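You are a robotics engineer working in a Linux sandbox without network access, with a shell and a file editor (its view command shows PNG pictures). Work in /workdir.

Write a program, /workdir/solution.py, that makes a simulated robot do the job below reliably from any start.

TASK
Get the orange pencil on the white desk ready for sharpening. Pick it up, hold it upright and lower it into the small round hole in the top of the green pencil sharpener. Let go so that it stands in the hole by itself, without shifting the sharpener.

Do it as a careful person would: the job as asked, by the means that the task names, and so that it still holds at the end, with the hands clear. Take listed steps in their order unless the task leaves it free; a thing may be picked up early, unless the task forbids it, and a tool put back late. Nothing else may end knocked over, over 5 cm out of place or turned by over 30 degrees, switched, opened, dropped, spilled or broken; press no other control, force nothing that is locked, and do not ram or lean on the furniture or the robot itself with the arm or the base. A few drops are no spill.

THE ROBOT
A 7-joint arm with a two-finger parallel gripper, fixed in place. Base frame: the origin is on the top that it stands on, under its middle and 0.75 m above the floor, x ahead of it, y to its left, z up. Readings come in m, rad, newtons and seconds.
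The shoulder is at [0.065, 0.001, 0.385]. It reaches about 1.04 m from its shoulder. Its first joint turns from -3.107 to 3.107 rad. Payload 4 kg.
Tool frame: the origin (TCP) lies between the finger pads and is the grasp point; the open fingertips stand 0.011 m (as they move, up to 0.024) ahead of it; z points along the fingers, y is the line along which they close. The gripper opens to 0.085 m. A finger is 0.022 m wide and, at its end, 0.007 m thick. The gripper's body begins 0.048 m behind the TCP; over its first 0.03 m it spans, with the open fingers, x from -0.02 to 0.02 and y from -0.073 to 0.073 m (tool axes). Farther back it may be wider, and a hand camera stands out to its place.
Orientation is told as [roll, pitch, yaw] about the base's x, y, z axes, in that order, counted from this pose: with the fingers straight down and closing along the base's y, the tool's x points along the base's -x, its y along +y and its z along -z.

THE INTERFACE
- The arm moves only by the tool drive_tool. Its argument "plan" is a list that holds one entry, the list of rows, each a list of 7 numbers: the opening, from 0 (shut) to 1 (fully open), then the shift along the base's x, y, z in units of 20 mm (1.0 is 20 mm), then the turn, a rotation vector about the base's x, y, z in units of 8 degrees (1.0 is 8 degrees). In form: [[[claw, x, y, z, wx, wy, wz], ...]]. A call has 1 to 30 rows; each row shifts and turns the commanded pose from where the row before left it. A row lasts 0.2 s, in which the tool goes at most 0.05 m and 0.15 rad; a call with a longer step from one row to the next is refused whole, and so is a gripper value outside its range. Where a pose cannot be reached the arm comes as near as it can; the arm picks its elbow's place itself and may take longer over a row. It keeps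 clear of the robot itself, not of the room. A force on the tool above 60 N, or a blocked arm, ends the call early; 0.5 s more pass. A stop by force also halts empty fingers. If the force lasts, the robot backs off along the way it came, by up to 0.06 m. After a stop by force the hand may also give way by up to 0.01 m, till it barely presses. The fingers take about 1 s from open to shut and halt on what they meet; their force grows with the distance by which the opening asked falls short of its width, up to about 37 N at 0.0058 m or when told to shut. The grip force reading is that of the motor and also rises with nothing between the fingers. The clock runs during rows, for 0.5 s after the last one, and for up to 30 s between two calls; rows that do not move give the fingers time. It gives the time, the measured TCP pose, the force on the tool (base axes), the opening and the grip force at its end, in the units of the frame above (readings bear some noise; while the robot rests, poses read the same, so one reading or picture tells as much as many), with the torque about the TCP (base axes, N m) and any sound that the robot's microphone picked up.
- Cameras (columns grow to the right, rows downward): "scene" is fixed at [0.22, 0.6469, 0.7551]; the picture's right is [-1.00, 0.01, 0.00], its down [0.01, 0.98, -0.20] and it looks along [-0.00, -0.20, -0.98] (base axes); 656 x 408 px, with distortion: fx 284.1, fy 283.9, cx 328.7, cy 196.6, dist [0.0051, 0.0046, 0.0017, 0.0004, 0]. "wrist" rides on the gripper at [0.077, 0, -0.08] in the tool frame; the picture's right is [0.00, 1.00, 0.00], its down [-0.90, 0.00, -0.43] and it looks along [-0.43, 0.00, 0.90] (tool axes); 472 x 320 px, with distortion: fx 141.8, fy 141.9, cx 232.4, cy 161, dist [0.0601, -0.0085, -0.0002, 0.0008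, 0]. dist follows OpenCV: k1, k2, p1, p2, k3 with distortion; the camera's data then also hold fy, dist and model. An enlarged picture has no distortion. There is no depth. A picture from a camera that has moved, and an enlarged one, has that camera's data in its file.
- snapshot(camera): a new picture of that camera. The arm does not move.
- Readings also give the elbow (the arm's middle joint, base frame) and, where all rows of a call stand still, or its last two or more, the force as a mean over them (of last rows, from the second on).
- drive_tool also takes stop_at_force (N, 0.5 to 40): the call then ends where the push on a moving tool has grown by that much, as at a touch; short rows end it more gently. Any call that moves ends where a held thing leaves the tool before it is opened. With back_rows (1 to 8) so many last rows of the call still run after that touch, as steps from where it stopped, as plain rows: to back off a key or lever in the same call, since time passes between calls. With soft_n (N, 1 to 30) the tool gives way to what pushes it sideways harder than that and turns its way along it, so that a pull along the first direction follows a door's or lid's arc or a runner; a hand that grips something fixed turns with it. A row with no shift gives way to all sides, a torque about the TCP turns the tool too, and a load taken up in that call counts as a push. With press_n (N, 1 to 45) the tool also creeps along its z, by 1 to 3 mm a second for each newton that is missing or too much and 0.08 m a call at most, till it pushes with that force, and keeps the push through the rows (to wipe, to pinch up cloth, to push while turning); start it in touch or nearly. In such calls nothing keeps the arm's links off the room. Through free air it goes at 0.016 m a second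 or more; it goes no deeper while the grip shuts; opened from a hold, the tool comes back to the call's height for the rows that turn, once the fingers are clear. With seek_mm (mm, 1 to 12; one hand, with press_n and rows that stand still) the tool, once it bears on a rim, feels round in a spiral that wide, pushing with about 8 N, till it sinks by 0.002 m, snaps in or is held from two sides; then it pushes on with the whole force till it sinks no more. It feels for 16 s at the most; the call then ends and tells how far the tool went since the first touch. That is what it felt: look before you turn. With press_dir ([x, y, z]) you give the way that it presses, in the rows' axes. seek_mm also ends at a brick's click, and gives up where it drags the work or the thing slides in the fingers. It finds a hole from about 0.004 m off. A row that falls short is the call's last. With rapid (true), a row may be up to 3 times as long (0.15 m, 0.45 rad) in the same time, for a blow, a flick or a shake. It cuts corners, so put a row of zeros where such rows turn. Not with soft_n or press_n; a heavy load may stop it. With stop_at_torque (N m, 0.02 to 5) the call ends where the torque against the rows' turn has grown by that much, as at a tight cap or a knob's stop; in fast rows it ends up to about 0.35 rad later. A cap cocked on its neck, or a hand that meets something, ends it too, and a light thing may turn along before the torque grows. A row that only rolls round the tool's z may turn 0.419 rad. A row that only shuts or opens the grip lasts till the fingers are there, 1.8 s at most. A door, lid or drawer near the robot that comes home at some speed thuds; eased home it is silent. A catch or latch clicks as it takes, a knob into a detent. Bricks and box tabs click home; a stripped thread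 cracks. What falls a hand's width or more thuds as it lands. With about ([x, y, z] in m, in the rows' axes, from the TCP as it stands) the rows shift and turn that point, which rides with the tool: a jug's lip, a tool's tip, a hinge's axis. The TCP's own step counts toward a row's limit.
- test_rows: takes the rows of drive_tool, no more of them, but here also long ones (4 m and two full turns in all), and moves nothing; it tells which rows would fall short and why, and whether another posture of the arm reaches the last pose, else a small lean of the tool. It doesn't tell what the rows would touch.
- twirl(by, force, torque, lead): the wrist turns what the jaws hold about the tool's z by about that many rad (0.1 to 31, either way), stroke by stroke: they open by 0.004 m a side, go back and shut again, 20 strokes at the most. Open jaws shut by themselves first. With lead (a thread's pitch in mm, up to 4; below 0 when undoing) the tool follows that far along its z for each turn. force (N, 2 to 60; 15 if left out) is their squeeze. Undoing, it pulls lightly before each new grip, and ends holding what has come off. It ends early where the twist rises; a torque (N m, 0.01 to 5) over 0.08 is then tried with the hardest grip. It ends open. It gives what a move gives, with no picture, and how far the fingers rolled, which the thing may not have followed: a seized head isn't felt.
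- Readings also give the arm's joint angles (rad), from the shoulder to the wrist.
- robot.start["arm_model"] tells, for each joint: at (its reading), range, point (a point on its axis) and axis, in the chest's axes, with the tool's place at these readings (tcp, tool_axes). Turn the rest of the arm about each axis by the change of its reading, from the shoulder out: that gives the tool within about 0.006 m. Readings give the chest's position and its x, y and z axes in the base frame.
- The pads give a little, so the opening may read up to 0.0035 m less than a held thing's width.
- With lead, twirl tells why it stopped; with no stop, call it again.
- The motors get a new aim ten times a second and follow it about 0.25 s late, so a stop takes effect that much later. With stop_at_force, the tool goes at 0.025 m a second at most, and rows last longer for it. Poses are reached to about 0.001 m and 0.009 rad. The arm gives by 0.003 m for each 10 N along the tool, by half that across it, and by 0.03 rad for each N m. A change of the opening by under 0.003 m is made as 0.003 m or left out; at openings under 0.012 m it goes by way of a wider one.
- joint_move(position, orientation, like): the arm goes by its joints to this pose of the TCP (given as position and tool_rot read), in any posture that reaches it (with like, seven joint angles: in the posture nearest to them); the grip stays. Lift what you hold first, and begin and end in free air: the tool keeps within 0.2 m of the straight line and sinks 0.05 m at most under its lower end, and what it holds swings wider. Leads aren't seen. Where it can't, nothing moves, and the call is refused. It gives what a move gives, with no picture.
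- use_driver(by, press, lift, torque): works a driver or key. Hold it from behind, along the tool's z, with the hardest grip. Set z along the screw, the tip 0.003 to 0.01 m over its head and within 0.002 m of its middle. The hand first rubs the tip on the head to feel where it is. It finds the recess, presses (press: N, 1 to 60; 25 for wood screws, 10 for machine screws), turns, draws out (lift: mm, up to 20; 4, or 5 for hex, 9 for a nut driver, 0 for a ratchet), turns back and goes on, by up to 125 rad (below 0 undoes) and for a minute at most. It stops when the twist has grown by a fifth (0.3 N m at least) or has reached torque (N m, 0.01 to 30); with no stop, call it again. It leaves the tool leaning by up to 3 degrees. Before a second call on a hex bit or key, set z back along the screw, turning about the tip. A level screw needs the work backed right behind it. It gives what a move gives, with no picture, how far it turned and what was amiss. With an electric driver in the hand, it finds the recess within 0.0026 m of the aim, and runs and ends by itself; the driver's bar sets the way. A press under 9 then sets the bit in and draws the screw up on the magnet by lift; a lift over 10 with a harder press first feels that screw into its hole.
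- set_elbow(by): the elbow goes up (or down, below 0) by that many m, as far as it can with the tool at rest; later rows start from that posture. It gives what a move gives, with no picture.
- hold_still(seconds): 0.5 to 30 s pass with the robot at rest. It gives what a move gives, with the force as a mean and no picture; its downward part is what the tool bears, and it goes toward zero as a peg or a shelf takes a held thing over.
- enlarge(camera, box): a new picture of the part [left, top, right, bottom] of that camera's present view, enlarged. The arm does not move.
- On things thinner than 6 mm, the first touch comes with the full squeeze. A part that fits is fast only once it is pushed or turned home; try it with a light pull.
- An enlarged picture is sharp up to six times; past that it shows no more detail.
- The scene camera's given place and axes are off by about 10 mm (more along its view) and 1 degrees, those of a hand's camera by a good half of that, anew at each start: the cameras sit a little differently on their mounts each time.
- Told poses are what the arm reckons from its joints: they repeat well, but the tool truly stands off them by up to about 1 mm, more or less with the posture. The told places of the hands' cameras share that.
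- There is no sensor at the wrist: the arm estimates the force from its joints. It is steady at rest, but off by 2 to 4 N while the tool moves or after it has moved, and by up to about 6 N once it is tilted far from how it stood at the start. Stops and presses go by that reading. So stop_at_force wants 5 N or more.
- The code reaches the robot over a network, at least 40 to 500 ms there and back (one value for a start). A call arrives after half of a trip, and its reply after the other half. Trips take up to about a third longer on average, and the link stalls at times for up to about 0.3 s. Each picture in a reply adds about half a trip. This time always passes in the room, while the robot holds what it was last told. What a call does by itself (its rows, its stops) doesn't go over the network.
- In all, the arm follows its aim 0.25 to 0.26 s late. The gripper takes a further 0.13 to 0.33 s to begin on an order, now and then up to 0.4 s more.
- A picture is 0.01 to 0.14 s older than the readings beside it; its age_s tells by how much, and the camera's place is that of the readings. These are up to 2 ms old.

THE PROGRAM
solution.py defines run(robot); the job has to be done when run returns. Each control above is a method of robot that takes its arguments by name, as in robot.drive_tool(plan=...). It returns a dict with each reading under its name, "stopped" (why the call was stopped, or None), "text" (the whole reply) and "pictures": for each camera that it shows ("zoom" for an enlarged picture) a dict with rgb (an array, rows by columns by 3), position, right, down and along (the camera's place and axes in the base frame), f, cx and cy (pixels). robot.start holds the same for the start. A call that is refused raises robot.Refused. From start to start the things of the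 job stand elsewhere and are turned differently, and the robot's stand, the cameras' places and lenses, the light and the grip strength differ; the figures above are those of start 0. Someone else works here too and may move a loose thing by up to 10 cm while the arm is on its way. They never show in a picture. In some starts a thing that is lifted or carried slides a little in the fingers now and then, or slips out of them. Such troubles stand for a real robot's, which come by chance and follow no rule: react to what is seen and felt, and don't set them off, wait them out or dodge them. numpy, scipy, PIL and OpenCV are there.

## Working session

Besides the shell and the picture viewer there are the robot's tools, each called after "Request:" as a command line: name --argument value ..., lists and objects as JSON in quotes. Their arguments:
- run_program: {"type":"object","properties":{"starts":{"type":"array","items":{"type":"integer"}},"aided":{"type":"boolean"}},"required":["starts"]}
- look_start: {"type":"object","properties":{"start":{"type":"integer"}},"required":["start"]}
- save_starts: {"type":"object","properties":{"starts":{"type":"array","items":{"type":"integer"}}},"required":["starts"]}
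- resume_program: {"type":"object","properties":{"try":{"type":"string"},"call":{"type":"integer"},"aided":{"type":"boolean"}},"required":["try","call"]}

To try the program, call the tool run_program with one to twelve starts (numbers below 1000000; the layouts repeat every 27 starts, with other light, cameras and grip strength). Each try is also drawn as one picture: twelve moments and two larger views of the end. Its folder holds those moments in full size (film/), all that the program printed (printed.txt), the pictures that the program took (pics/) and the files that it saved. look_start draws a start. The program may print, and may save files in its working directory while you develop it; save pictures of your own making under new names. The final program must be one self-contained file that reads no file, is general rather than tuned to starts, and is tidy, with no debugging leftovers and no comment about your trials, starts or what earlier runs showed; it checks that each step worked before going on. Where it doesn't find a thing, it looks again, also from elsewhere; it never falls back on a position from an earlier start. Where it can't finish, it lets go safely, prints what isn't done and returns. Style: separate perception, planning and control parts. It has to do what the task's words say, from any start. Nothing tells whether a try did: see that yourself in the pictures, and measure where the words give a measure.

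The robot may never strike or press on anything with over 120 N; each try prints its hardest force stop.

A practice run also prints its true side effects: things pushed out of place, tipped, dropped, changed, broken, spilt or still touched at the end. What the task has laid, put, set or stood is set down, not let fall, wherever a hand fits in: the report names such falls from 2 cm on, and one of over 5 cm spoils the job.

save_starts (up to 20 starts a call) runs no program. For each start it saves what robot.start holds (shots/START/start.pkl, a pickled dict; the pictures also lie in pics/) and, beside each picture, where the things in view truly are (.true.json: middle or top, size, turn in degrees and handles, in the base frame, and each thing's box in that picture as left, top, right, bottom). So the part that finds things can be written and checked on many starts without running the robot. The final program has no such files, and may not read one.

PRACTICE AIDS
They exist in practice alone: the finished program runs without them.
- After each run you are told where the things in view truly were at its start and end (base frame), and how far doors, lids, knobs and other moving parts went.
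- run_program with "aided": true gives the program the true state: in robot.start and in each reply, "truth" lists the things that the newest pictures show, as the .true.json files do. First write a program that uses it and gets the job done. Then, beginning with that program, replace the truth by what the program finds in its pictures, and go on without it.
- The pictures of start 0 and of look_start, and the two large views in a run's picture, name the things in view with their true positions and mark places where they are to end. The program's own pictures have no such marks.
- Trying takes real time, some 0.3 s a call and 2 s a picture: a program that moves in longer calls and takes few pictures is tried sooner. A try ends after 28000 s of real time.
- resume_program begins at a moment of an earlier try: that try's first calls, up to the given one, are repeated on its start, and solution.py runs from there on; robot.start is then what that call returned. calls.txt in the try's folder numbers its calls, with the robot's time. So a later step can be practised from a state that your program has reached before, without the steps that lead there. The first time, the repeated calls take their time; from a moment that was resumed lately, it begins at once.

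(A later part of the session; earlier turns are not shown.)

```bash
cd /workdir && ls && ls src dev runs && wc -l src/*.py && cat src/10_base.py src/20_view.py
```

```text
build.sh
dev
pics
runs
shots
solution.py
src
src_v1
start0
dev:
a1.py
a2.py
a3.py
a4.py
a5.py
a6.py
a7.py
a8.py
a9.py
common.py
ds.pkl
ds.py
hooks.py
lay.py
lg.py
m1.py
o.png
plot.py
scene0.png
scene1.png
scene2.png
sheet.py
show.py
sol.py
t1.py
t2.py
t3.py
t4.py
t5.py
w1.py
wrist0.png
wrist1.png
wrist2.png

runs:
003_start0
004_start23
004_start4
004_start9
005_start10
005_start7
005_start9
006_start0
006_start1
006_start11
006_start12
006_start15
006_start2
006_start20
006_start3
006_start4
006_start5
006_start6
006_start8

src:
10_base.py
20_view.py
30_ring.py
40_pencil.py
50_stereo.py
60_plan.py
70_control.py
  125 src/10_base.py
  100 src/20_view.py
   95 src/30_ring.py
  199 src/40_pencil.py
   53 src/50_stereo.py
  255 src/60_plan.py
  487 src/70_control.py
 1314 total
"""Stand the orange pencil, point down, in the hole of the green sharpener.

Perception finds the sharpener's ring, the pencil and the things around them, and corrects the
cameras' mounts. Planning chooses a grasp, a side to insert from and the routes between them.
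Control carries the steps out and checks each one before the next.
"""
from contextlib import suppress
from functools import cached_property
from itertools import product
from typing import NamedTuple

import cv2
import numpy as np
from scipy import ndimage
from scipy.optimize import least_squares
from scipy.spatial import KDTree
from scipy.spatial.transform import Rotation

# Sizes of the things, in m. The desk top is the plane z = 0.
PENCIL_LENGTH = 0.172
PENCIL_RADIUS = 0.0037
LEAD_LENGTH = 0.003                      # ahead of the wooden point, from which lengths are measured
PAINT_FROM, PAINT_TO = 0.014, 0.149      # the painted barrel
RUBBER_FROM = 0.162
SHARPENER_HEIGHT = 0.125
SHARPENER_TOP = 0.085                    # side of its top face
RING_RADII = (0.0115, 0.0105)            # the metal ring round the hole, at its foot and its top
RING_HEIGHT = 0.003
HOLE_DEPTH = 0.040

# The hand, in the tool frame.
MAX_OPENING = 0.085
HAND_CAMERA = np.array([0.077, 0.0, -0.08])

UP = np.array([0.0, 0.0, 1.0])


class Trouble(Exception):
    """A step did not work."""


# ------------------------------------------------------------------------------------------------
# Geometry
# ------------------------------------------------------------------------------------------------

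def unit(v):
    return v / np.linalg.norm(v, axis=-1, keepdims=True)


def level(v):
    """The horizontal part of a vector."""
    return v * np.array([1.0, 1.0, 0.0])


def turn(rotvec):
    return Rotation.from_rotvec(rotvec).as_matrix()


def turn_between(a, b):
    """The rotation vector, in base axes, that takes orientation a to orientation b."""
    return Rotation.from_matrix(b @ a.T).as_rotvec()


def angle(a, b):
    return np.arctan2(np.linalg.norm(np.cross(a, b)), a @ b)


def swing(a, b):
    """The shortest rotation vector that takes direction a to direction b."""
    axis = np.cross(a, b)
    return axis / max(np.linalg.norm(axis), 1e-12) * angle(a, b)


def axes(z, x):
    """The orientation with this z axis whose x axis lies nearest to x."""
    z = unit(z)
    x = unit(x - z * (x @ z))
    return np.column_stack([x, np.cross(z, x), z])


class Pose(NamedTuple):
    p: np.ndarray
    R: np.ndarray

    @classmethod
    def of(cls, reading):
        rpy = Rotation.from_euler("xyz", reading["tool_rot"]).as_matrix()
        return cls(np.array(reading["position"], float), rpy @ np.diag([-1.0, 1.0, -1.0]))

    def to_base(self, points):
        return points @ self.R.T + self.p

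    def to_tool(self, points):
        return (points - self.p) @ self.R

    def shifted(self, by):
        return Pose(self.p + by, self.R)


class Pencil(NamedTuple):
    """A pencil's point, and the direction from there to its rubber end."""
    tip: np.ndarray
    back: np.ndarray

    def at(self, distance):
        return self.tip + np.multiply.outer(distance, self.back)

    @property
    def middle(self):
        return self.at(PENCIL_LENGTH / 2)

    def in_base(self, pose):
        return Pencil(pose.to_base(self.tip), pose.R @ self.back)

    def in_tool(self, pose):
        return Pencil(pose.to_tool(self.tip), self.back @ pose.R)

    def gap_to(self, other):
        ends = np.array([0.0, PENCIL_LENGTH])
        return np.linalg.norm(self.at(ends) - other.at(ends), axis=1).max()


ON_DESK = Pencil(PENCIL_RADIUS * UP, np.array([1.0, 0.0, 0.0]))


# ------------------------------------------------------------------------------------------------
# Perception: cameras and colours
# ------------------------------------------------------------------------------------------------

class View:
    """A picture and its camera. `mount` corrects the camera's told place (first three numbers)
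    and axes (last three, a rotation vector), both in the camera's own frame; `gains` take the
    colour cast out."""

    def __init__(self, picture, mount=np.zeros(6), gains=np.ones(3)):
        self.picture, self.mount, self.gains = picture, mount, gains
        self.size = np.array(picture["rgb"].shape[1::-1])
        told = np.column_stack([picture["right"], picture["down"], picture["along"]])
        self.pose = Pose(np.asarray(picture["position"]) + told @ mount[:3], told @ turn(mount[3:]))
        self.focal = np.array([picture["f"], picture.get("fy", picture["f"])])
        self.centre = np.array([picture["cx"], picture["cy"]])
        self.dist = np.asarray(picture.get("dist", np.zeros(5)), float)

    @cached_property
    def rgb(self):
        return (self.picture["rgb"] * self.gains).astype(np.float32)

    def _distort(self, xy):
        k1, k2, p1, p2, k3 = self.dist
        x, y = xy[..., 0], xy[..., 1]
        r2 = np.minimum(x * x + y * y, 5.0)
        gain = 1 + r2 * (k1 + r2 * (k2 + r2 * k3))
        return np.stack([x * gain + 2 * p1 * x * y + p2 * (r2 + 2 * x * x),
                         y * gain + 2 * p2 * x * y + p1 * (r2 + 2 * y * y)], axis=-1)

    def undistorted(self):
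        pixels = np.stack(np.meshgrid(*map(np.arange, self.size)), axis=-1)
        source = self._distort((pixels - self.centre) / self.focal) * self.focal + self.centre
        rgb = cv2.remap(self.picture["rgb"], source.astype(np.float32), None, cv2.INTER_LINEAR,
                        borderMode=cv2.BORDER_REPLICATE)
        return View({**self.picture, "rgb": rgb, "dist": np.zeros(5)}, self.mount, self.gains)

    def project(self, points):
        q = self.pose.to_tool(points)
        xy = np.clip(q[..., :2] / np.maximum(q[..., 2:], 1e-6), -20, 20)
        return self._distort(xy) * self.focal + self.centre

    def rays(self, pixels):
        seen = (np.asarray(pixels, float) - self.centre) / self.focal
        xy = seen
        for _ in range(8 if self.dist.any() else 0):
            xy = xy + seen - self._distort(xy)
        return unit(np.concatenate([xy, np.ones_like(xy[..., :1])], axis=-1) @ self.pose.R.T)

    def on_plane(self, pixels, height):
        rays = self.rays(pixels)
        return self.pose.p + rays * (height - self.pose.p[2]) / np.minimum(rays[..., 2:], -1e-3)

    def shows(self, points, border=0):
        pixels = self.project(points)
        return np.all((pixels >= border) & (pixels <= self.size - 1 - border), axis=-1)

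    def pixel_size(self, point):
        """How many metres one pixel spans at that point."""
        return self.pose.to_tool(point)[2] / self.focal[0]

    def colours(self, points):
        """The colours at a two-dimensional array of base-frame points."""
        return cv2.remap(self.rgb, self.project(points).astype(np.float32), None,
                         cv2.INTER_LINEAR, borderMode=cv2.BORDER_REPLICATE)


def white_gains(picture):
    """Channel gains that make the pale parts of a picture neutral."""
    pixels = picture["rgb"].reshape(-1, 3).astype(float)
    pixels = pixels[pixels.max(axis=1) < 250]
    darkest = pixels.min(axis=1)
    white = np.median(pixels[darkest >= np.percentile(darkest, 80)], axis=0)
    return white.mean() / white


def greenness(rgb):
    return (rgb[..., 1] - rgb[..., 0]) / (rgb[..., 1] + rgb[..., 0] + 12)


def orangeness(rgb):
    return (rgb[..., 0] - rgb[..., 2]) / (rgb[..., 0] + rgb[..., 2] + 40)


def level_grid(centre, half, step):
    """A horizontal square of points round `centre`; rows follow y and columns x."""
    line = np.arange(-half, half + step / 2, step)
    x, y = np.meshgrid(line, line)
    return centre + np.stack([x, y, np.zeros_like(x)], axis=-1)


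def crossing(profile, threshold):
    """The fractional index where a profile first sinks below the threshold, or NaN."""
    below = np.flatnonzero(profile < threshold)
    if len(below) == 0 or below[0] == 0:
        return np.nan
    k = below[0]
    return k - (threshold - profile[k]) / (profile[k - 1] - profile[k])
```

```bash
cd /workdir && cat src/40_pencil.py
```

```text
# ------------------------------------------------------------------------------------------------
# Perception: the pencil
# ------------------------------------------------------------------------------------------------

def spot_pencils(view, around, height=PENCIL_RADIUS, most=3):
    """Rough guesses at a lying pencil, likeliest first: thin orange bars between pale sides.
    Which end is the point is left open."""
    step, side, third = 0.002, 6, 18
    grid = level_grid(level(around) + height * UP, 0.6, step)
    size = len(grid)
    middle = ((size - 1) / 2,) * 2
    orange = orangeness(view.colours(grid)) * view.shows(grid).astype(np.float32)
    best, heading = np.zeros_like(orange), np.zeros_like(orange)
    for degrees in range(0, 180, 3):
        spin = cv2.getRotationMatrix2D(middle, degrees, 1.0)
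        bars = cv2.blur(cv2.warpAffine(orange, spin, (size, size)), (third + 1, 3))
        sides = np.maximum(np.roll(bars, side, 0), np.roll(bars, -side, 0))
        ridge = bars - sides - np.maximum(sides - 0.08, 0)
        thirds = np.stack([np.roll(ridge, shift, 1) for shift in (-third, 0, third)])
        score = np.minimum(thirds.mean(axis=0), 2 * thirds.min(axis=0))
        score = cv2.warpAffine(score, spin, (size, size), flags=cv2.WARP_INVERSE_MAP | cv2.INTER_LINEAR)
        heading[score > best] = np.radians(degrees)
        best = np.maximum(best, score)
    guesses = []
    while len(guesses) < most and best.max() > 0.06:
        row, col = np.unravel_index(np.argmax(best), best.shape)
        back = np.array([np.cos(heading[row, col]), np.sin(heading[row, col]), 0.0])
        guesses.append(Pencil(grid[row, col] - back * PENCIL_LENGTH / 2, back))
        best[np.linalg.norm(grid - grid[row, col], axis=-1) < 0.06] = 0
    return guesses


def strip_points(view, pencil, stations, offsets):
    """Points beside the pencil's axis, square to the line of sight: one row for each station."""
    across = unit(np.cross(pencil.back, pencil.middle - view.pose.p))
    return pencil.at(stations)[:, None] + offsets[:, None] * across


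class Trace(NamedTuple):
    """What one picture shows of the pencil: the pencil as it would be at the guessed distance
    from the camera, and the first and last point of its axis that were seen."""
    view: View
    pencil: Pencil
    seen: np.ndarray


def trace_barrel(view, guess, reach, last=PAINT_TO):
    """Follow the orange barrel within reach of a guess, up to `last` from the point. Its colour
    tells where it runs; as highlights can bleach it, its outline is any pair of sharp edges."""
    step, count = 0.0002, 40
    half = round(PENCIL_RADIUS / step)
    stations, rows = np.linspace(PAINT_FROM + 0.004, last - 0.003, count), np.arange(count)
    offsets = np.arange(-reach - 3 * PENCIL_RADIUS, reach + 3 * PENCIL_RADIUS, step)
    points = strip_points(view, guess, stations, offsets)
    rgb = np.mean([view.colours(points + shift * guess.back) for shift in (-0.0005, 0.0, 0.0005)], axis=0)

    def lines_between(firsts, lasts):
        ends = np.array(list(product(firsts, lasts)))
        return np.linspace(ends[:, 0], ends[:, 1], count, axis=1).round().astype(int)

    orange = np.clip(orangeness(rgb), -0.05, 0.35) * view.shows(points)
    core = ndimage.uniform_filter1d(orange, 3 * half // 2, axis=1)
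    flank = ndimage.uniform_filter1d(orange, half // 2, axis=1)
    ridge = core - np.maximum(np.roll(flank, 3 * half // 2, 1), np.roll(flank, -3 * half // 2, 1))
    columns = range(2 * half + 2, len(offsets) - 2 * half - 2, 3)
    lines = lines_between(columns, columns)
    line = lines[np.argmax(np.maximum(ridge[rows, lines], 0).sum(axis=1))]
    shown = rows[ridge[rows, line] > 0.07]
    if len(shown) < 12:
        return None

    change = np.linalg.norm(ndimage.gaussian_filter1d(np.sqrt(rgb + 10), 1.5, axis=1, order=1), axis=-1)
    change = np.sqrt(change)
    play = np.arange(-12, 13)
    lines = lines_between(line[0] + play, line[-1] + play)
    scores = [change[shown, lines[:, shown] - width].sum(axis=1) * change[shown, lines[:, shown] + width].sum(axis=1)
              for width in range(half - 2, half + 4)]
    line = lines[np.argmax(np.max(scores, axis=0) * ridge[shown, lines[:, shown]].sum(axis=1))]
    axis = np.linspace(points[0, line[0]], points[-1, line[-1]], count)
    back = unit(axis[-1] - axis[0])
    return Trace(view, Pencil(axis[0] - stations[0] * back, back), axis[shown[[0, -1]]])


def find_point(view, pencil, reach):
    """The place on or just beside a traced pencil's axis that shows dark lead, then tan wood,
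    then paint of another tint. None if there is no such place within reach of its point."""
    step = 0.0002
    stations = np.arange(-reach - LEAD_LENGTH, reach + PAINT_FROM + 0.01, step)
    points = strip_points(view, pencil, stations, np.arange(-12, 13) * step)
    rgb = cv2.blur(view.colours(points), (3, 1))
    count = round(2 * reach / step)

    def over(image, first, last, combine=np.mean):
        """For each place of the point, the image's value between these distances from it."""
        windows = np.lib.stride_tricks.sliding_window_view(image, round((last - first) / step), axis=0)
        return combine(windows, axis=-1)[round((LEAD_LENGTH + first) / step):][:count]

    red = rgb[..., 0] + 10
    tint = rgb[..., 1:] / red[..., None]
    lead = 1 - over(red, -0.0016, 0) / over(red, 0, 0.0016)
    paint = np.linalg.norm(over(tint, PAINT_FROM - 0.004, PAINT_FROM) - over(tint, PAINT_FROM, PAINT_FROM + 0.004),
                           axis=-1)
    wood = over(orangeness(rgb) * view.shows(points), 0.002, PAINT_FROM + 0.004, np.min)
    score = (lead + np.minimum(paint, 0.2)) * (lead > 0.25) * (paint > 0.04) * (wood > 0.08)
    if score.max() < 0.4:
        return None
    row = score.max(axis=1).argmax()
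    weights = np.maximum(score[row] - 0.6 * score.max(), 0)
    return weights @ points[row + round(LEAD_LENGTH / step)] / weights.sum()


def slide_to_fit(view, pencil, scales):
    """Slide a traced pencil along itself until wood, paint, ferrule and rubber lie where the
    picture has them. Gives the misfit (0 is perfect), the pencil and its apparent scale."""
    step, reach = 0.0005, 0.06
    stations = np.arange(-0.02 - reach, scales[-1] * PENCIL_LENGTH + 0.02 + reach, step)
    offsets = PENCIL_RADIUS * np.r_[-2.0, 2.0, np.linspace(-0.7, 0.7, 5)]
    points = strip_points(view, pencil, stations, offsets)
    coloured = np.clip(ndimage.uniform_filter1d(orangeness(view.colours(points)), 3, axis=0) / 0.12 - 0.5, 0, 1)
    beside, along = coloured[:, :2].mean(axis=1), coloured[:, 2:].max(axis=1)
    seen = view.shows(points[:, 4])
    model_at = np.arange(-0.012, PENCIL_LENGTH + 0.012, step)
    outside = (model_at < -LEAD_LENGTH) | (model_at > PENCIL_LENGTH)
    model = ((model_at > 0.001) & (model_at < PAINT_TO)) | ((model_at > RUBBER_FROM) & ~outside)
    shifts = np.arange(-reach, reach, step)
    fits = []
    for scale in scales:
        at = shifts[:, None] + scale * model_at
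        error = np.interp(at, stations, along) - np.where(outside, np.interp(at, stations, beside), model)
        misfit = np.mean(np.where(np.interp(at, stations, seen) > 0.5, error ** 2, 0.2), axis=1)
        fits.append((misfit.min(), shifts[np.argmin(misfit)], scale))
    misfit, shift, scale = min(fits)
    return misfit, Pencil(pencil.at(shift), pencil.back), scale


def trace_whole(view, guess, reach=0.02):
    """Trace a pencil that shows from end to end, and tell its point from its rubber."""
    trace = trace_barrel(view, guess, reach)
    if trace is None:
        return None
    flipped = Pencil(trace.pencil.at(PENCIL_LENGTH), -trace.pencil.back)
    fits = sorted((slide_to_fit(view, way, np.arange(0.86, 1.2, 0.01)) for way in (trace.pencil, flipped)),
                  key=lambda fit: fit[0])
    if fits[0][0] > 0.06 or fits[1][0] - fits[0][0] < 0.015:
        return None
    _, pencil, scale = fits[0]
    nearer = Pencil(view.pose.p + (pencil.tip - view.pose.p) / scale, pencil.back)
    return trace_barrel(view, nearer, 0.003)


def trace_front(view, guess, reach, last):
    """Trace the pencil from its point to `last`, where the hand hides the rest."""
    trace = trace_barrel(view, guess, reach, last)
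    tip = None if trace is None else find_point(view, trace.pencil, 0.035)
    if tip is None:
        return None
    return Trace(view, Pencil(tip, unit(trace.seen[1] - tip)), np.array([tip, trace.seen[1]]))


def lay_like(trace, like=ON_DESK):
    """The traced pencil, if it rests on the same plane as the pencil `like`."""
    normal = axes(like.back, UP)[:, 0]
    eye = trace.view.pose.p
    rays = trace.pencil.at(np.array([0.0, PENCIL_LENGTH / 2])) - eye
    tip, middle = eye + rays * ((like.tip - eye) @ normal / (rays @ normal))[:, None]
    return Pencil(tip, unit(middle - tip))


def trace_standing(view, mouth):
    """Whether the orange barrel rises from the mouth of the hole, about upright."""
    trace = trace_barrel(view, Pencil(mouth - 0.012 * UP, UP), 0.022, 0.12)
    return (trace is not None and np.linalg.norm(trace.pencil.at(0.012) - mouth) < 0.007
            and angle(trace.pencil.back, UP) < np.radians(14))


def fit_pencil(traces, prior, doubt):
    """The pencil that fits the traces, of which the first also fixes its point. `doubt` tells how
    far the prior may be off: sideways, in m, at the station `doubt[0]`, and in rad."""
    station, sideways, turned = doubt
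    basis = axes(prior.back, np.cross(prior.back, traces[0].view.pose.p - prior.tip))

    def pencil_of(x):
        back = unit(basis @ np.r_[x[3:], 1.0])
        return Pencil(prior.at(station) + basis @ x[:3] - station * back, back)

    def residuals(x):
        pencil = pencil_of(x)
        parts = [x[:2] / sideways, x[3:] / turned]
        for view, _, points in traces:
            across = unit(np.cross(pencil.back, points - view.pose.p))
            parts.append(across @ (pencil.tip - view.pose.p) / 0.0003)
        view, seen, _ = traces[0]
        ray = unit(seen.tip - view.pose.p)
        lengthwise = unit(pencil.back - ray * (ray @ pencil.back))
        return np.concatenate(parts + [[lengthwise @ (pencil.tip - seen.tip) / 0.0005]])

    return pencil_of(least_squares(residuals, np.zeros(5), x_scale=[0.001] * 3 + [0.01] * 2).x)
```

```bash
cd /workdir && cat src/30_ring.py src/50_stereo.py src/60_plan.py
```

```text
# ------------------------------------------------------------------------------------------------
# Perception: the sharpener
# ------------------------------------------------------------------------------------------------

def spot_rings(view):
    """Rough places of grey rings on green tops at the sharpener's height, likeliest first."""
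    rgb = cv2.GaussianBlur(view.rgb, (0, 0), 1.0)
    green = (greenness(rgb) > 0.05) & (rgb[..., 2] < 1.2 * rgb[..., 1]) & (rgb[..., 1] > 35)
    count, _, stats, middles = cv2.connectedComponentsWithStats(green.astype(np.uint8))
    found = []
    for k in range(1, count):
        place = view.on_plane(middles[k], SHARPENER_HEIGHT)
        area = stats[k, cv2.CC_STAT_AREA] * view.pixel_size(place) ** 2
        steep = view.rays(middles[k])[2] < -0.55
        if steep and area > 0.15 * SHARPENER_TOP ** 2 and np.linalg.norm(place) < 0.9:
            found.append(match_ring(view, place, 0.09))
    return [place for score, place in sorted(found, key=lambda item: -item[0]) if score > 0.25]


def match_ring(view, near, reach):
    """The most ring-like place within reach of `near`, after its score (1 is perfect)."""
    step, half = 0.001, 24
    grid = level_grid(level(near) + (SHARPENER_HEIGHT + RING_HEIGHT / 2) * UP, reach + half * step, step)
    green = greenness(view.colours(grid)) * view.shows(grid)
    radius = np.hypot(*np.mgrid[-half:half + 1, -half:half + 1]) * step

    def mean_between(image, inner, outer):
        band = ((radius >= inner) & (radius <= outer)).astype(np.float32)
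        return cv2.filter2D(image, -1, band / band.sum())[half:-half, half:-half]

    typical = np.median(green[green > 0.05]) if np.any(green > 0.05) else 1.0
    green = np.clip(green / typical, 0, 1).astype(np.float32)
    around = mean_between(green, 0.016, 0.024)
    score = around - mean_between(green, 0.008, 0.0105) - 2 * np.maximum(0.85 - around, 0)
    row, col = np.unravel_index(np.argmax(score), score.shape)
    return score[row, col], level(grid[row + half, col + half]) + SHARPENER_HEIGHT * UP


def measure_ring(view, near, reach=0.03):
    """The pixel of the hole's mouth, from the outline of its ring; None if no ring is there."""
    score, mouth = match_ring(view, near, reach)
    if score < 0.25:
        return None
    bearings = np.linspace(0, 2 * np.pi, 72, endpoint=False)
    outward = np.column_stack([np.cos(bearings), np.sin(bearings), np.zeros(72)])
    for span in (0.004, 0.0025):
        top_shift = view.on_plane(view.project(mouth + RING_HEIGHT * UP), SHARPENER_HEIGHT) - mouth
        by_top = outward @ top_shift + RING_RADII[1] > RING_RADII[0]
        outline = mouth + np.where(by_top[:, None], top_shift + RING_RADII[1] * outward,
                                   RING_RADII[0] * outward)
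        offsets = np.linspace(span, -span, 51)
        green = greenness(view.colours(outline[:, None] + offsets[:, None] * outward[:, None]))
        green = ndimage.gaussian_filter(green, (0.6, 1.2), mode=("wrap", "nearest"))
        threshold = 0.6 * np.median(green[:, :8]) + 0.4 * np.median(green.min(axis=1))
        edges = np.interp([crossing(line, threshold) for line in green], np.arange(51), offsets)
        seen = np.isfinite(edges) & view.shows(outline, 3)
        if seen.sum() < 36:
            return None
        design = np.column_stack([outward[seen, :2], np.ones(seen.sum())])
        fit = least_squares(lambda x: design @ x - 1000 * edges[seen], np.zeros(3),
                            loss="cauchy", f_scale=0.3)
        mouth = mouth + level(fit.x) / 1000
    if abs(fit.x[2]) > 2.0 or np.sum(np.abs(fit.fun) < 0.7) < 32:
        return None
    return view.project(mouth)


def calibrate_hand_camera(sightings, mouth):
    """The hand camera's mount and the hole's mouth that best explain (picture, pixel) sightings
    of the mouth from several poses, and the largest miss that remains, in m."""
    def misses(x):
        views = [View(picture, x[:6]) for picture, _ in sightings]
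        return np.array([np.cross(view.rays(pixel), x[6:] - view.pose.p)
                         for view, (_, pixel) in zip(views, sightings)])

    def residuals(x):
        return np.r_[misses(x).ravel() / 0.0004, x[:3] / 0.005, x[3:6] / 0.009,
                     (x[8] - SHARPENER_HEIGHT) / 0.0006]

    x = least_squares(residuals, np.r_[np.zeros(6), mouth], x_scale=0.005).x
    return x[:6], x[6:], np.linalg.norm(misses(x), axis=1).max()


def calibrate_scene_camera(marks):
    """The scene camera's mount from (picture, pixel, true point, doubt in m) marks."""
    def residuals(x):
        parts = [x[:3] / [0.008, 0.008, 0.016], x[3:] / 0.015]
        for picture, pixel, point, doubt in marks:
            view = View(picture, x)
            parts.append(np.cross(view.rays(pixel), point - view.pose.p) / doubt)
        return np.concatenate(parts)

    return least_squares(residuals, np.zeros(6), x_scale=0.01).x


# ------------------------------------------------------------------------------------------------
# Perception: the things around
# ------------------------------------------------------------------------------------------------

def stereo_points(views, closest):
    """Base-frame points on edges and print, no nearer to the camera than `closest`, by a plane
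    sweep through views that are shifted against the first one."""
    reference, *others = views = [view.undistorted() for view in views]
    window = (5, 5)

    def detail(view):
        root = np.sqrt(view.rgb + 10)
        return cv2.GaussianBlur(root, (0, 0), 0.7) - cv2.GaussianBlur(root, (0, 0), 2.5)

    def local_product(a, b):
        return cv2.blur(cv2.transform(a * b, np.ones((1, 3))), window)

    def per_depth(pixels):
        rays = reference.rays(pixels)
        return rays / (rays @ reference.pose.R[:, 2])[:, None]

    own, *images = map(detail, views)
    power = local_product(own, own)
    floor = 2 * np.percentile(power, 15) + 0.003
    slope = np.linalg.norm(np.hypot(*np.gradient(own, axis=(0, 1))), axis=-1)
    rows, cols = np.nonzero((slope > 0.8 * ndimage.maximum_filter(slope, 5)) & (power > floor))
    corners = np.float32([[0, 0], [1, 0], [0, 1], [1, 1]] * reference.size)
    baseline = max(np.linalg.norm(view.pose.p - reference.pose.p) for view in others)
    step = 0.55 / (reference.focal[0] * baseline)
    nearness = np.arange(step, 1 / closest, step)
    scores = np.zeros((len(nearness), len(rows)))
    for score, near in zip(scores, nearness):
        for view, image in zip(others, images):
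            there = view.project(reference.pose.p + per_depth(corners) / near).astype(np.float32)
            other = cv2.warpPerspective(image, cv2.getPerspectiveTransform(there, corners), reference.size)
            score += (2 * local_product(own, other) / (power + local_product(other, other) + floor))[rows, cols]
    scores /= len(others)
    best = np.clip(scores.argmax(axis=0), 1, len(nearness) - 2)
    before, peak, after = (scores[best + k, np.arange(len(rows))] for k in (-1, 0, 1))
    rival = np.where(np.abs(np.arange(len(nearness))[:, None] - best) > 4, scores, -1).max(axis=0)
    near = nearness[best] + step * np.clip((after - before) / (4 * peak - 2 * (before + after) + 1e-6), -0.5, 0.5)
    sure = (peak > 0.8) & (peak - rival > 0.15) & (near > 1.0)
    return reference.pose.p + per_depth(np.column_stack([cols, rows])[sure]) / near[sure, None]


def raised_points(points, lowest, pencil):
    """Those stereo points that belong to things standing on the desk, other than the pencil."""
    points = points[(points[:, 2] > lowest) & (points[:, 2] < 0.5)]
    offsets = points - pencil.at(np.clip((points - pencil.tip) @ pencil.back, 0, PENCIL_LENGTH))
    points = points[np.linalg.norm(offsets * [1, 1, 0.4], axis=1) > 0.008]
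    return points[KDTree(points).query_ball_point(points, 0.010, return_length=True) >= 3]


# ------------------------------------------------------------------------------------------------
# Planning
# ------------------------------------------------------------------------------------------------

class Surroundings:
    """Everything seen on the desk, taken as solid from there down."""
    CELL, HALF = 0.003, 0.66
    LEVELS = np.array([0.0, 0.016, 0.03, 0.045, 0.06, 0.09, 0.135, 0.17, 0.25, 0.55])
    TALL, TALL_MARGIN = 0.16, 0.012      # a tall thing may stand on a wider, featureless one

    def __init__(self, points, mouth):
        self.points, self.mouth = points, mouth
        grid = level_grid(level(mouth), self.HALF, self.CELL)
        self.corner = grid[0, 0, :2]
        from_hole = np.linalg.norm(grid - level(mouth), axis=-1)
        heights = np.select([from_hole < 0.06, from_hole < 0.075], [SHARPENER_HEIGHT + RING_HEIGHT, 0.015])
        np.maximum.at(heights, self._cells(points, len(grid)), points[:, 2])
        tall = heights > self.TALL
        if tall.any():
            heights[ndimage.distance_transform_edt(~tall) * self.CELL < self.TALL_MARGIN] = self.LEVELS[-1]
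        self.distances = np.stack([ndimage.distance_transform_edt(heights <= floor) * self.CELL
                                   if np.any(heights > floor) else np.ones_like(heights)
                                   for floor in self.LEVELS[:-1]], axis=-1)

    def with_sharpener_at(self, mouth):
        its_own = np.linalg.norm(level(self.points - self.mouth), axis=1) < 0.1
        return Surroundings(self.points + np.outer(its_own, level(mouth - self.mouth)), mouth)

    def with_standing_pencil(self):
        top = level_grid(self.mouth + (PENCIL_LENGTH - HOLE_DEPTH) * UP, 0.009, self.CELL)
        return Surroundings(np.vstack([self.points, top.reshape(-1, 3)]), self.mouth)

    def _cells(self, points, size):
        cells = np.clip(np.round((points[..., :2] - self.corner) / self.CELL).astype(int), 0, size - 1)
        return cells[..., 1], cells[..., 0]

    def clearance(self, pose, balls):
        """The least gap between these (x, y, z, radius) balls of the tool frame and the things."""
        centres = pose.to_base(balls[:, :3])
        beside = self.distances[self._cells(centres, len(self.distances))]
        above = np.maximum(centres[:, 2:] - self.LEVELS[1:], 0)
        return np.min(np.hypot(beside, above).min(axis=1) - balls[:, 3])


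def fingertip_reach(opening):
    """How far the fingertips stand ahead of the TCP; they swing forward as they close."""
    return np.sqrt(0.0575 ** 2 - (0.037 - (MAX_OPENING - opening) / 2) ** 2) - 0.033


def hand_balls(opening, held=None):
    """The hand, the wrist and a held pencil as (x, y, z, radius) balls in the tool frame."""
    tip, half, share = fingertip_reach(opening), opening / 2, opening / MAX_OPENING
    finger = [(half + 0.004, tip - 0.004, 0.004), (half + 0.006, tip - 0.018, 0.006),
              (half + 0.008, tip - 0.032, 0.008), (half + 0.024, tip - 0.051, 0.008),
              (0.041 + 0.024 * share, -0.046 - 0.017 * share, 0.008),
              (0.056 + 0.009 * share, -0.064 - 0.022 * share, 0.008)]
    balls = [(x, side * y, z, r) for y, z, r in finger for side in (-1, 1) for x in (-0.008, 0.008)]
    balls += [(0, 0, z, 0.042) for z in (-0.095, -0.125)]
    balls += [(0, 0, z, 0.047) for z in (-0.16, -0.2, -0.24)] + [(0, 0, -0.3, 0.055)]
    balls += [(0.082, 0, -0.095, 0.024)] + [(0.058, y, -0.165, 0.026) for y in (-0.025, 0, 0.025)]
    if held is not None:
        balls += [(*point, PENCIL_RADIUS) for point in held.at(np.linspace(0, PENCIL_LENGTH, 12))]
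    return np.array(balls)


class ArmModel:
    """The arm with its elbow up, to foresee how far its elbow and wrist have to bend and roll."""

    def __init__(self, start):
        model = start["arm_model"]
        points = np.array(model["point"])
        self.shoulder = np.array(start["chest position"]) + points[1]
        self.upper_arm = np.linalg.norm(points[3] - points[1])
        self.forearm = np.linalg.norm(points[5] - points[3])
        self.hand = np.linalg.norm(model["tcp"] - points[5])
        self.limits = np.array(model["range"])[[3, 5, 6], 1]

    def outward(self, point):
        return unit(level(point - self.shoulder))

    def _bends(self, point, z):
        """The elbow's and the wrist's bend, and the tool's orientation at zero roll."""
        span = point - self.hand * z - self.shoulder
        a, b, c = self.upper_arm, self.forearm, np.linalg.norm(span)
        elbow = np.arccos(np.clip((c * c - a * a - b * b) / (2 * a * b), -1, 1))
        droop = np.arccos(np.clip((c * c + b * b - a * a) / (2 * b * c), -1, 1))
        forearm = axes(span, -UP) @ np.array([np.sin(droop), 0, np.cos(droop)])
        return elbow, angle(forearm, z), axes(z, forearm)

    def joints(self, pose):
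        """The elbow's bend, the wrist's bend and the wrist's roll at this pose."""
        elbow, wrist, zero = self._bends(pose.p, pose.R[:, 2])
        x = pose.R[:, 0] @ zero
        return np.array([elbow, wrist, np.arctan2(-x[1], x[0])])

    def pose(self, point, z, roll):
        return Pose(point, self._bends(point, unit(z))[2] @ turn(-roll * UP))

    def strain(self, pose):
        """By how many rad the pose leaves the easy range of the elbow and the wrist's bend."""
        elbow, wrist, _ = self.joints(pose)
        return max(0, elbow - self.limits[0] + 0.15, 0.3 - elbow, wrist - self.limits[1] + 0.12, 0.3 - wrist)

    def path(self, start, start_roll, goal):
        """Poses from start to goal, one for each row, with the roll kept inside its range."""
        own_roll, goal_roll = self.joints(start)[2], self.joints(goal)[2]
        own_roll += 2 * np.pi * np.round((start_roll - own_roll) / (2 * np.pi))
        if abs(goal_roll) > self.limits[2] - 0.1 and goal_roll * own_roll < 0:
            goal_roll -= np.copysign(2 * np.pi, goal_roll)
        tilt = swing(start.R[:, 2], goal.R[:, 2])
        rows = 1
        while True:
            poses = [self.pose(start.p + t * (goal.p - start.p), turn(t * tilt) @ start.R[:, 2],
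                               own_roll + t * (goal_roll - own_roll)) for t in np.linspace(0, 1, rows + 1)]
            longest = max(max(np.linalg.norm(b.p - a.p) / 0.04, np.linalg.norm(turn_between(a.R, b.R)) / 0.13)
                          for a, b in zip(poses, poses[1:]))
            if longest <= 1:
                return poses[1:], goal_roll
            if rows > 400:
                raise Trouble("the wrist has no smooth way to the next pose")
            rows = int(np.ceil(rows * longest))


def clear_spot(model, mouth):
    """A place on the desk beyond the sharpener, with room to turn the hand."""
    return level(mouth) + 0.16 * model.outward(mouth)


def plan_route(model, around, balls, start, start_roll, goal):
    """The simplest, lowest route that keeps clear: direct, over the top, or by way of the spot
    where there is room to turn."""
    def raised(pose, height):
        return [pose.shifted((height - pose.p[2]) * UP)] if height > pose.p[2] + 0.01 else []

    def moved(pose, height):
        point = clear_spot(model, around.mouth) + max(height, min(pose.p[2], 0.26)) * UP
        return [model.pose(point, pose.R[:, 2], model.joints(pose)[2])]

    options = [[]]
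    for height in (0.10, 0.18, 0.27):
        up, down = raised(start, height), raised(goal, height)
        away, toward = moved(start, height), moved(goal, height)
        options += [away, toward, up + down, up + away, toward + down, up + away + toward + down]
    wanted = min(0.03, around.clearance(start, balls) - 0.003, around.clearance(goal, balls) - 0.003)
    routes = []
    for stops in options:
        poses, roll = [start], start_roll
        for stop in stops + [goal]:
            leg, roll = model.path(poses[-1], roll, stop)
            poses += leg
        lack = max(0, wanted - min(around.clearance(pose, balls) for pose in poses))
        strain = max(map(model.strain, poses)) - max(model.strain(start), model.strain(goal))
        routes.append((lack + 0.1 * strain, poses[1:]))
        if routes[-1][0] < 0.001:
            break
    fault, poses = min(routes, key=lambda route: route[0])
    if fault > 0.025:
        raise Trouble("there is no clear route to the next pose")
    return poses


def fit_to_insert(held, station):
    """Whether a pencil held like this reaches the hole's floor, with its point in the hand
    camera's view."""
    ahead = held.tip - HAND_CAMERA
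    return 0.059 < station < 0.135 and ahead[0] < 0.26 * ahead[2]


class Grasp(NamedTuple):
    """The pencil's point is on the camera's side of the hand, so that the camera sees it go in."""
    station: float      # how far from the point the pads take it
    lean: float         # how far the fingers slant toward the point
    opening: float
    offset: float       # of the hand from the pencil, along the tool's y: closing draws it away

    def pose(self, pencil, opening):
        """The pose, at this opening, at which the pads' lowest corners just clear the desk."""
        down = unit(pencil.back * (pencil.back @ UP) - UP)
        R = axes(np.cos(self.lean) * down - np.sin(self.lean) * pencil.back, -pencil.back)
        corner = np.array([0.011 * np.clip(-self.lean / 0.1, -1, 1), -self.offset, fingertip_reach(opening)])
        return Pose(pencil.at(self.station) + (PENCIL_RADIUS - 0.0008) * down - R @ corner, R)

    def held(self):
        """The pencil in the tool frame, once the fingers have closed."""
        return ON_DESK.in_tool(self._replace(offset=0.0).pose(ON_DESK, 2 * PENCIL_RADIUS))


def plan_grasp(model, around, pencil, failed):
    """The plainest grasp that keeps the hand clear and away from the places where it has failed.
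    Beside a wall the hand stands off to one side. In a tight spot the pencil is taken near an
    end, to be laid down elsewhere."""
    spreads = [(0.028, 0.0), (0.020, 0.0)] + [(opening, side * (opening / 2 - 0.008))
                                              for opening in (0.04, 0.06, MAX_OPENING) for side in (-1, 1)]
    ranked = []
    for station, lean, (opening, offset) in product(np.arange(0.03, 0.151, 0.01), np.radians([0, 7, 15, 22, 30]),
                                                    spreads):
        grasp = Grasp(station, lean, opening, offset)
        pose = grasp.pose(pencil, opening)
        gap = min(around.clearance(grasp.pose(pencil, w), hand_balls(w))
                  for w in (opening, opening / 2, 2 * PENCIL_RADIUS))
        cost = (300 * max(0, 0.008 - gap) + 40 * max(0, 0.025 - gap) + 25 * abs(offset)
                + 15 * abs(opening - 0.028) + 20 * abs(station - 0.085) + 1.5 * abs(lean - np.radians(15))
                + 20 * model.strain(pose) + 1.0 * (not fit_to_insert(grasp.held(), station))
                + 100 * sum(max(0, 0.03 - np.linalg.norm(place - pose.p)) for place in failed))
        ranked.append((cost, gap, grasp))
    _, gap, grasp = min(ranked)
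    if gap < -0.005:
        raise Trouble("the hand does not fit round the pencil where it lies")
    return grasp


def plan_lay_down(model, around, grasp, held):
    """The pose that lays the held pencil on the desk where there is most room."""
    outward = model.outward(around.mouth)
    across = np.cross(UP, outward)
    ranked = []
    for out, aside, degrees in product((-0.02, 0.01), (-0.03, 0.0, 0.03), (-110, -90, -70, 70, 90, 110)):
        back = turn(np.radians(degrees) * UP) @ outward
        middle = clear_spot(model, around.mouth) + out * outward + aside * across + PENCIL_RADIUS * UP
        pencil = Pencil(middle - back * grasp.station, back)
        pose = grasp._replace(offset=0.0).pose(pencil, 2 * PENCIL_RADIUS)
        ranked.append((min(around.clearance(pose, hand_balls(0.03, way)) for way in (held, grasp.held())), pose))
    return max(ranked, key=lambda item: item[0])[1]


def upright_pose(held, side, tip):
    """The pose that holds the pencil upright with its point at `tip` and the hand toward `side`."""
    R = axes(UP, -side) @ axes(held.back, UP).T
    return Pose(tip - R @ held.tip, R)


def plan_side(model, around, held, mouth, scene_camera):
    """The side of the hole for the hand: easy for the arm, clear of things, and such that the
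    scene camera looks across the hand camera's line of sight."""
    toward_scene = unit(level(scene_camera - mouth))
    ranked = []
    for degrees in np.r_[85:121:5, -115:-84:5]:
        side = turn(np.radians(degrees) * UP) @ model.outward(mouth)
        pose = upright_pose(held, side, mouth - HOLE_DEPTH * UP)
        crossing_angle = abs(np.cross(side, toward_scene)[2])
        cost = (20 * model.strain(pose) + 200 * max(0, 0.02 - around.clearance(pose, hand_balls(0.06)))
                + 4 * max(0, 0.7 - crossing_angle) + 0.01 * abs(abs(degrees) - 105) + 0.5 * (degrees < 0))
        ranked.append((cost, degrees, side))
    return min(ranked)[2]


def viewing_pose(model, target, distance, z, roll):
    """A pose with the target in the hand camera's clear view, that far from the camera."""
    in_tool = HAND_CAMERA + distance * unit(np.array([-0.15, 0.0, 1.0]))
    pose = model.pose(target - distance * unit(z), z, roll)
    for _ in range(3):
        pose = model.pose(target - pose.R @ in_tool, z, roll)
    return pose
```

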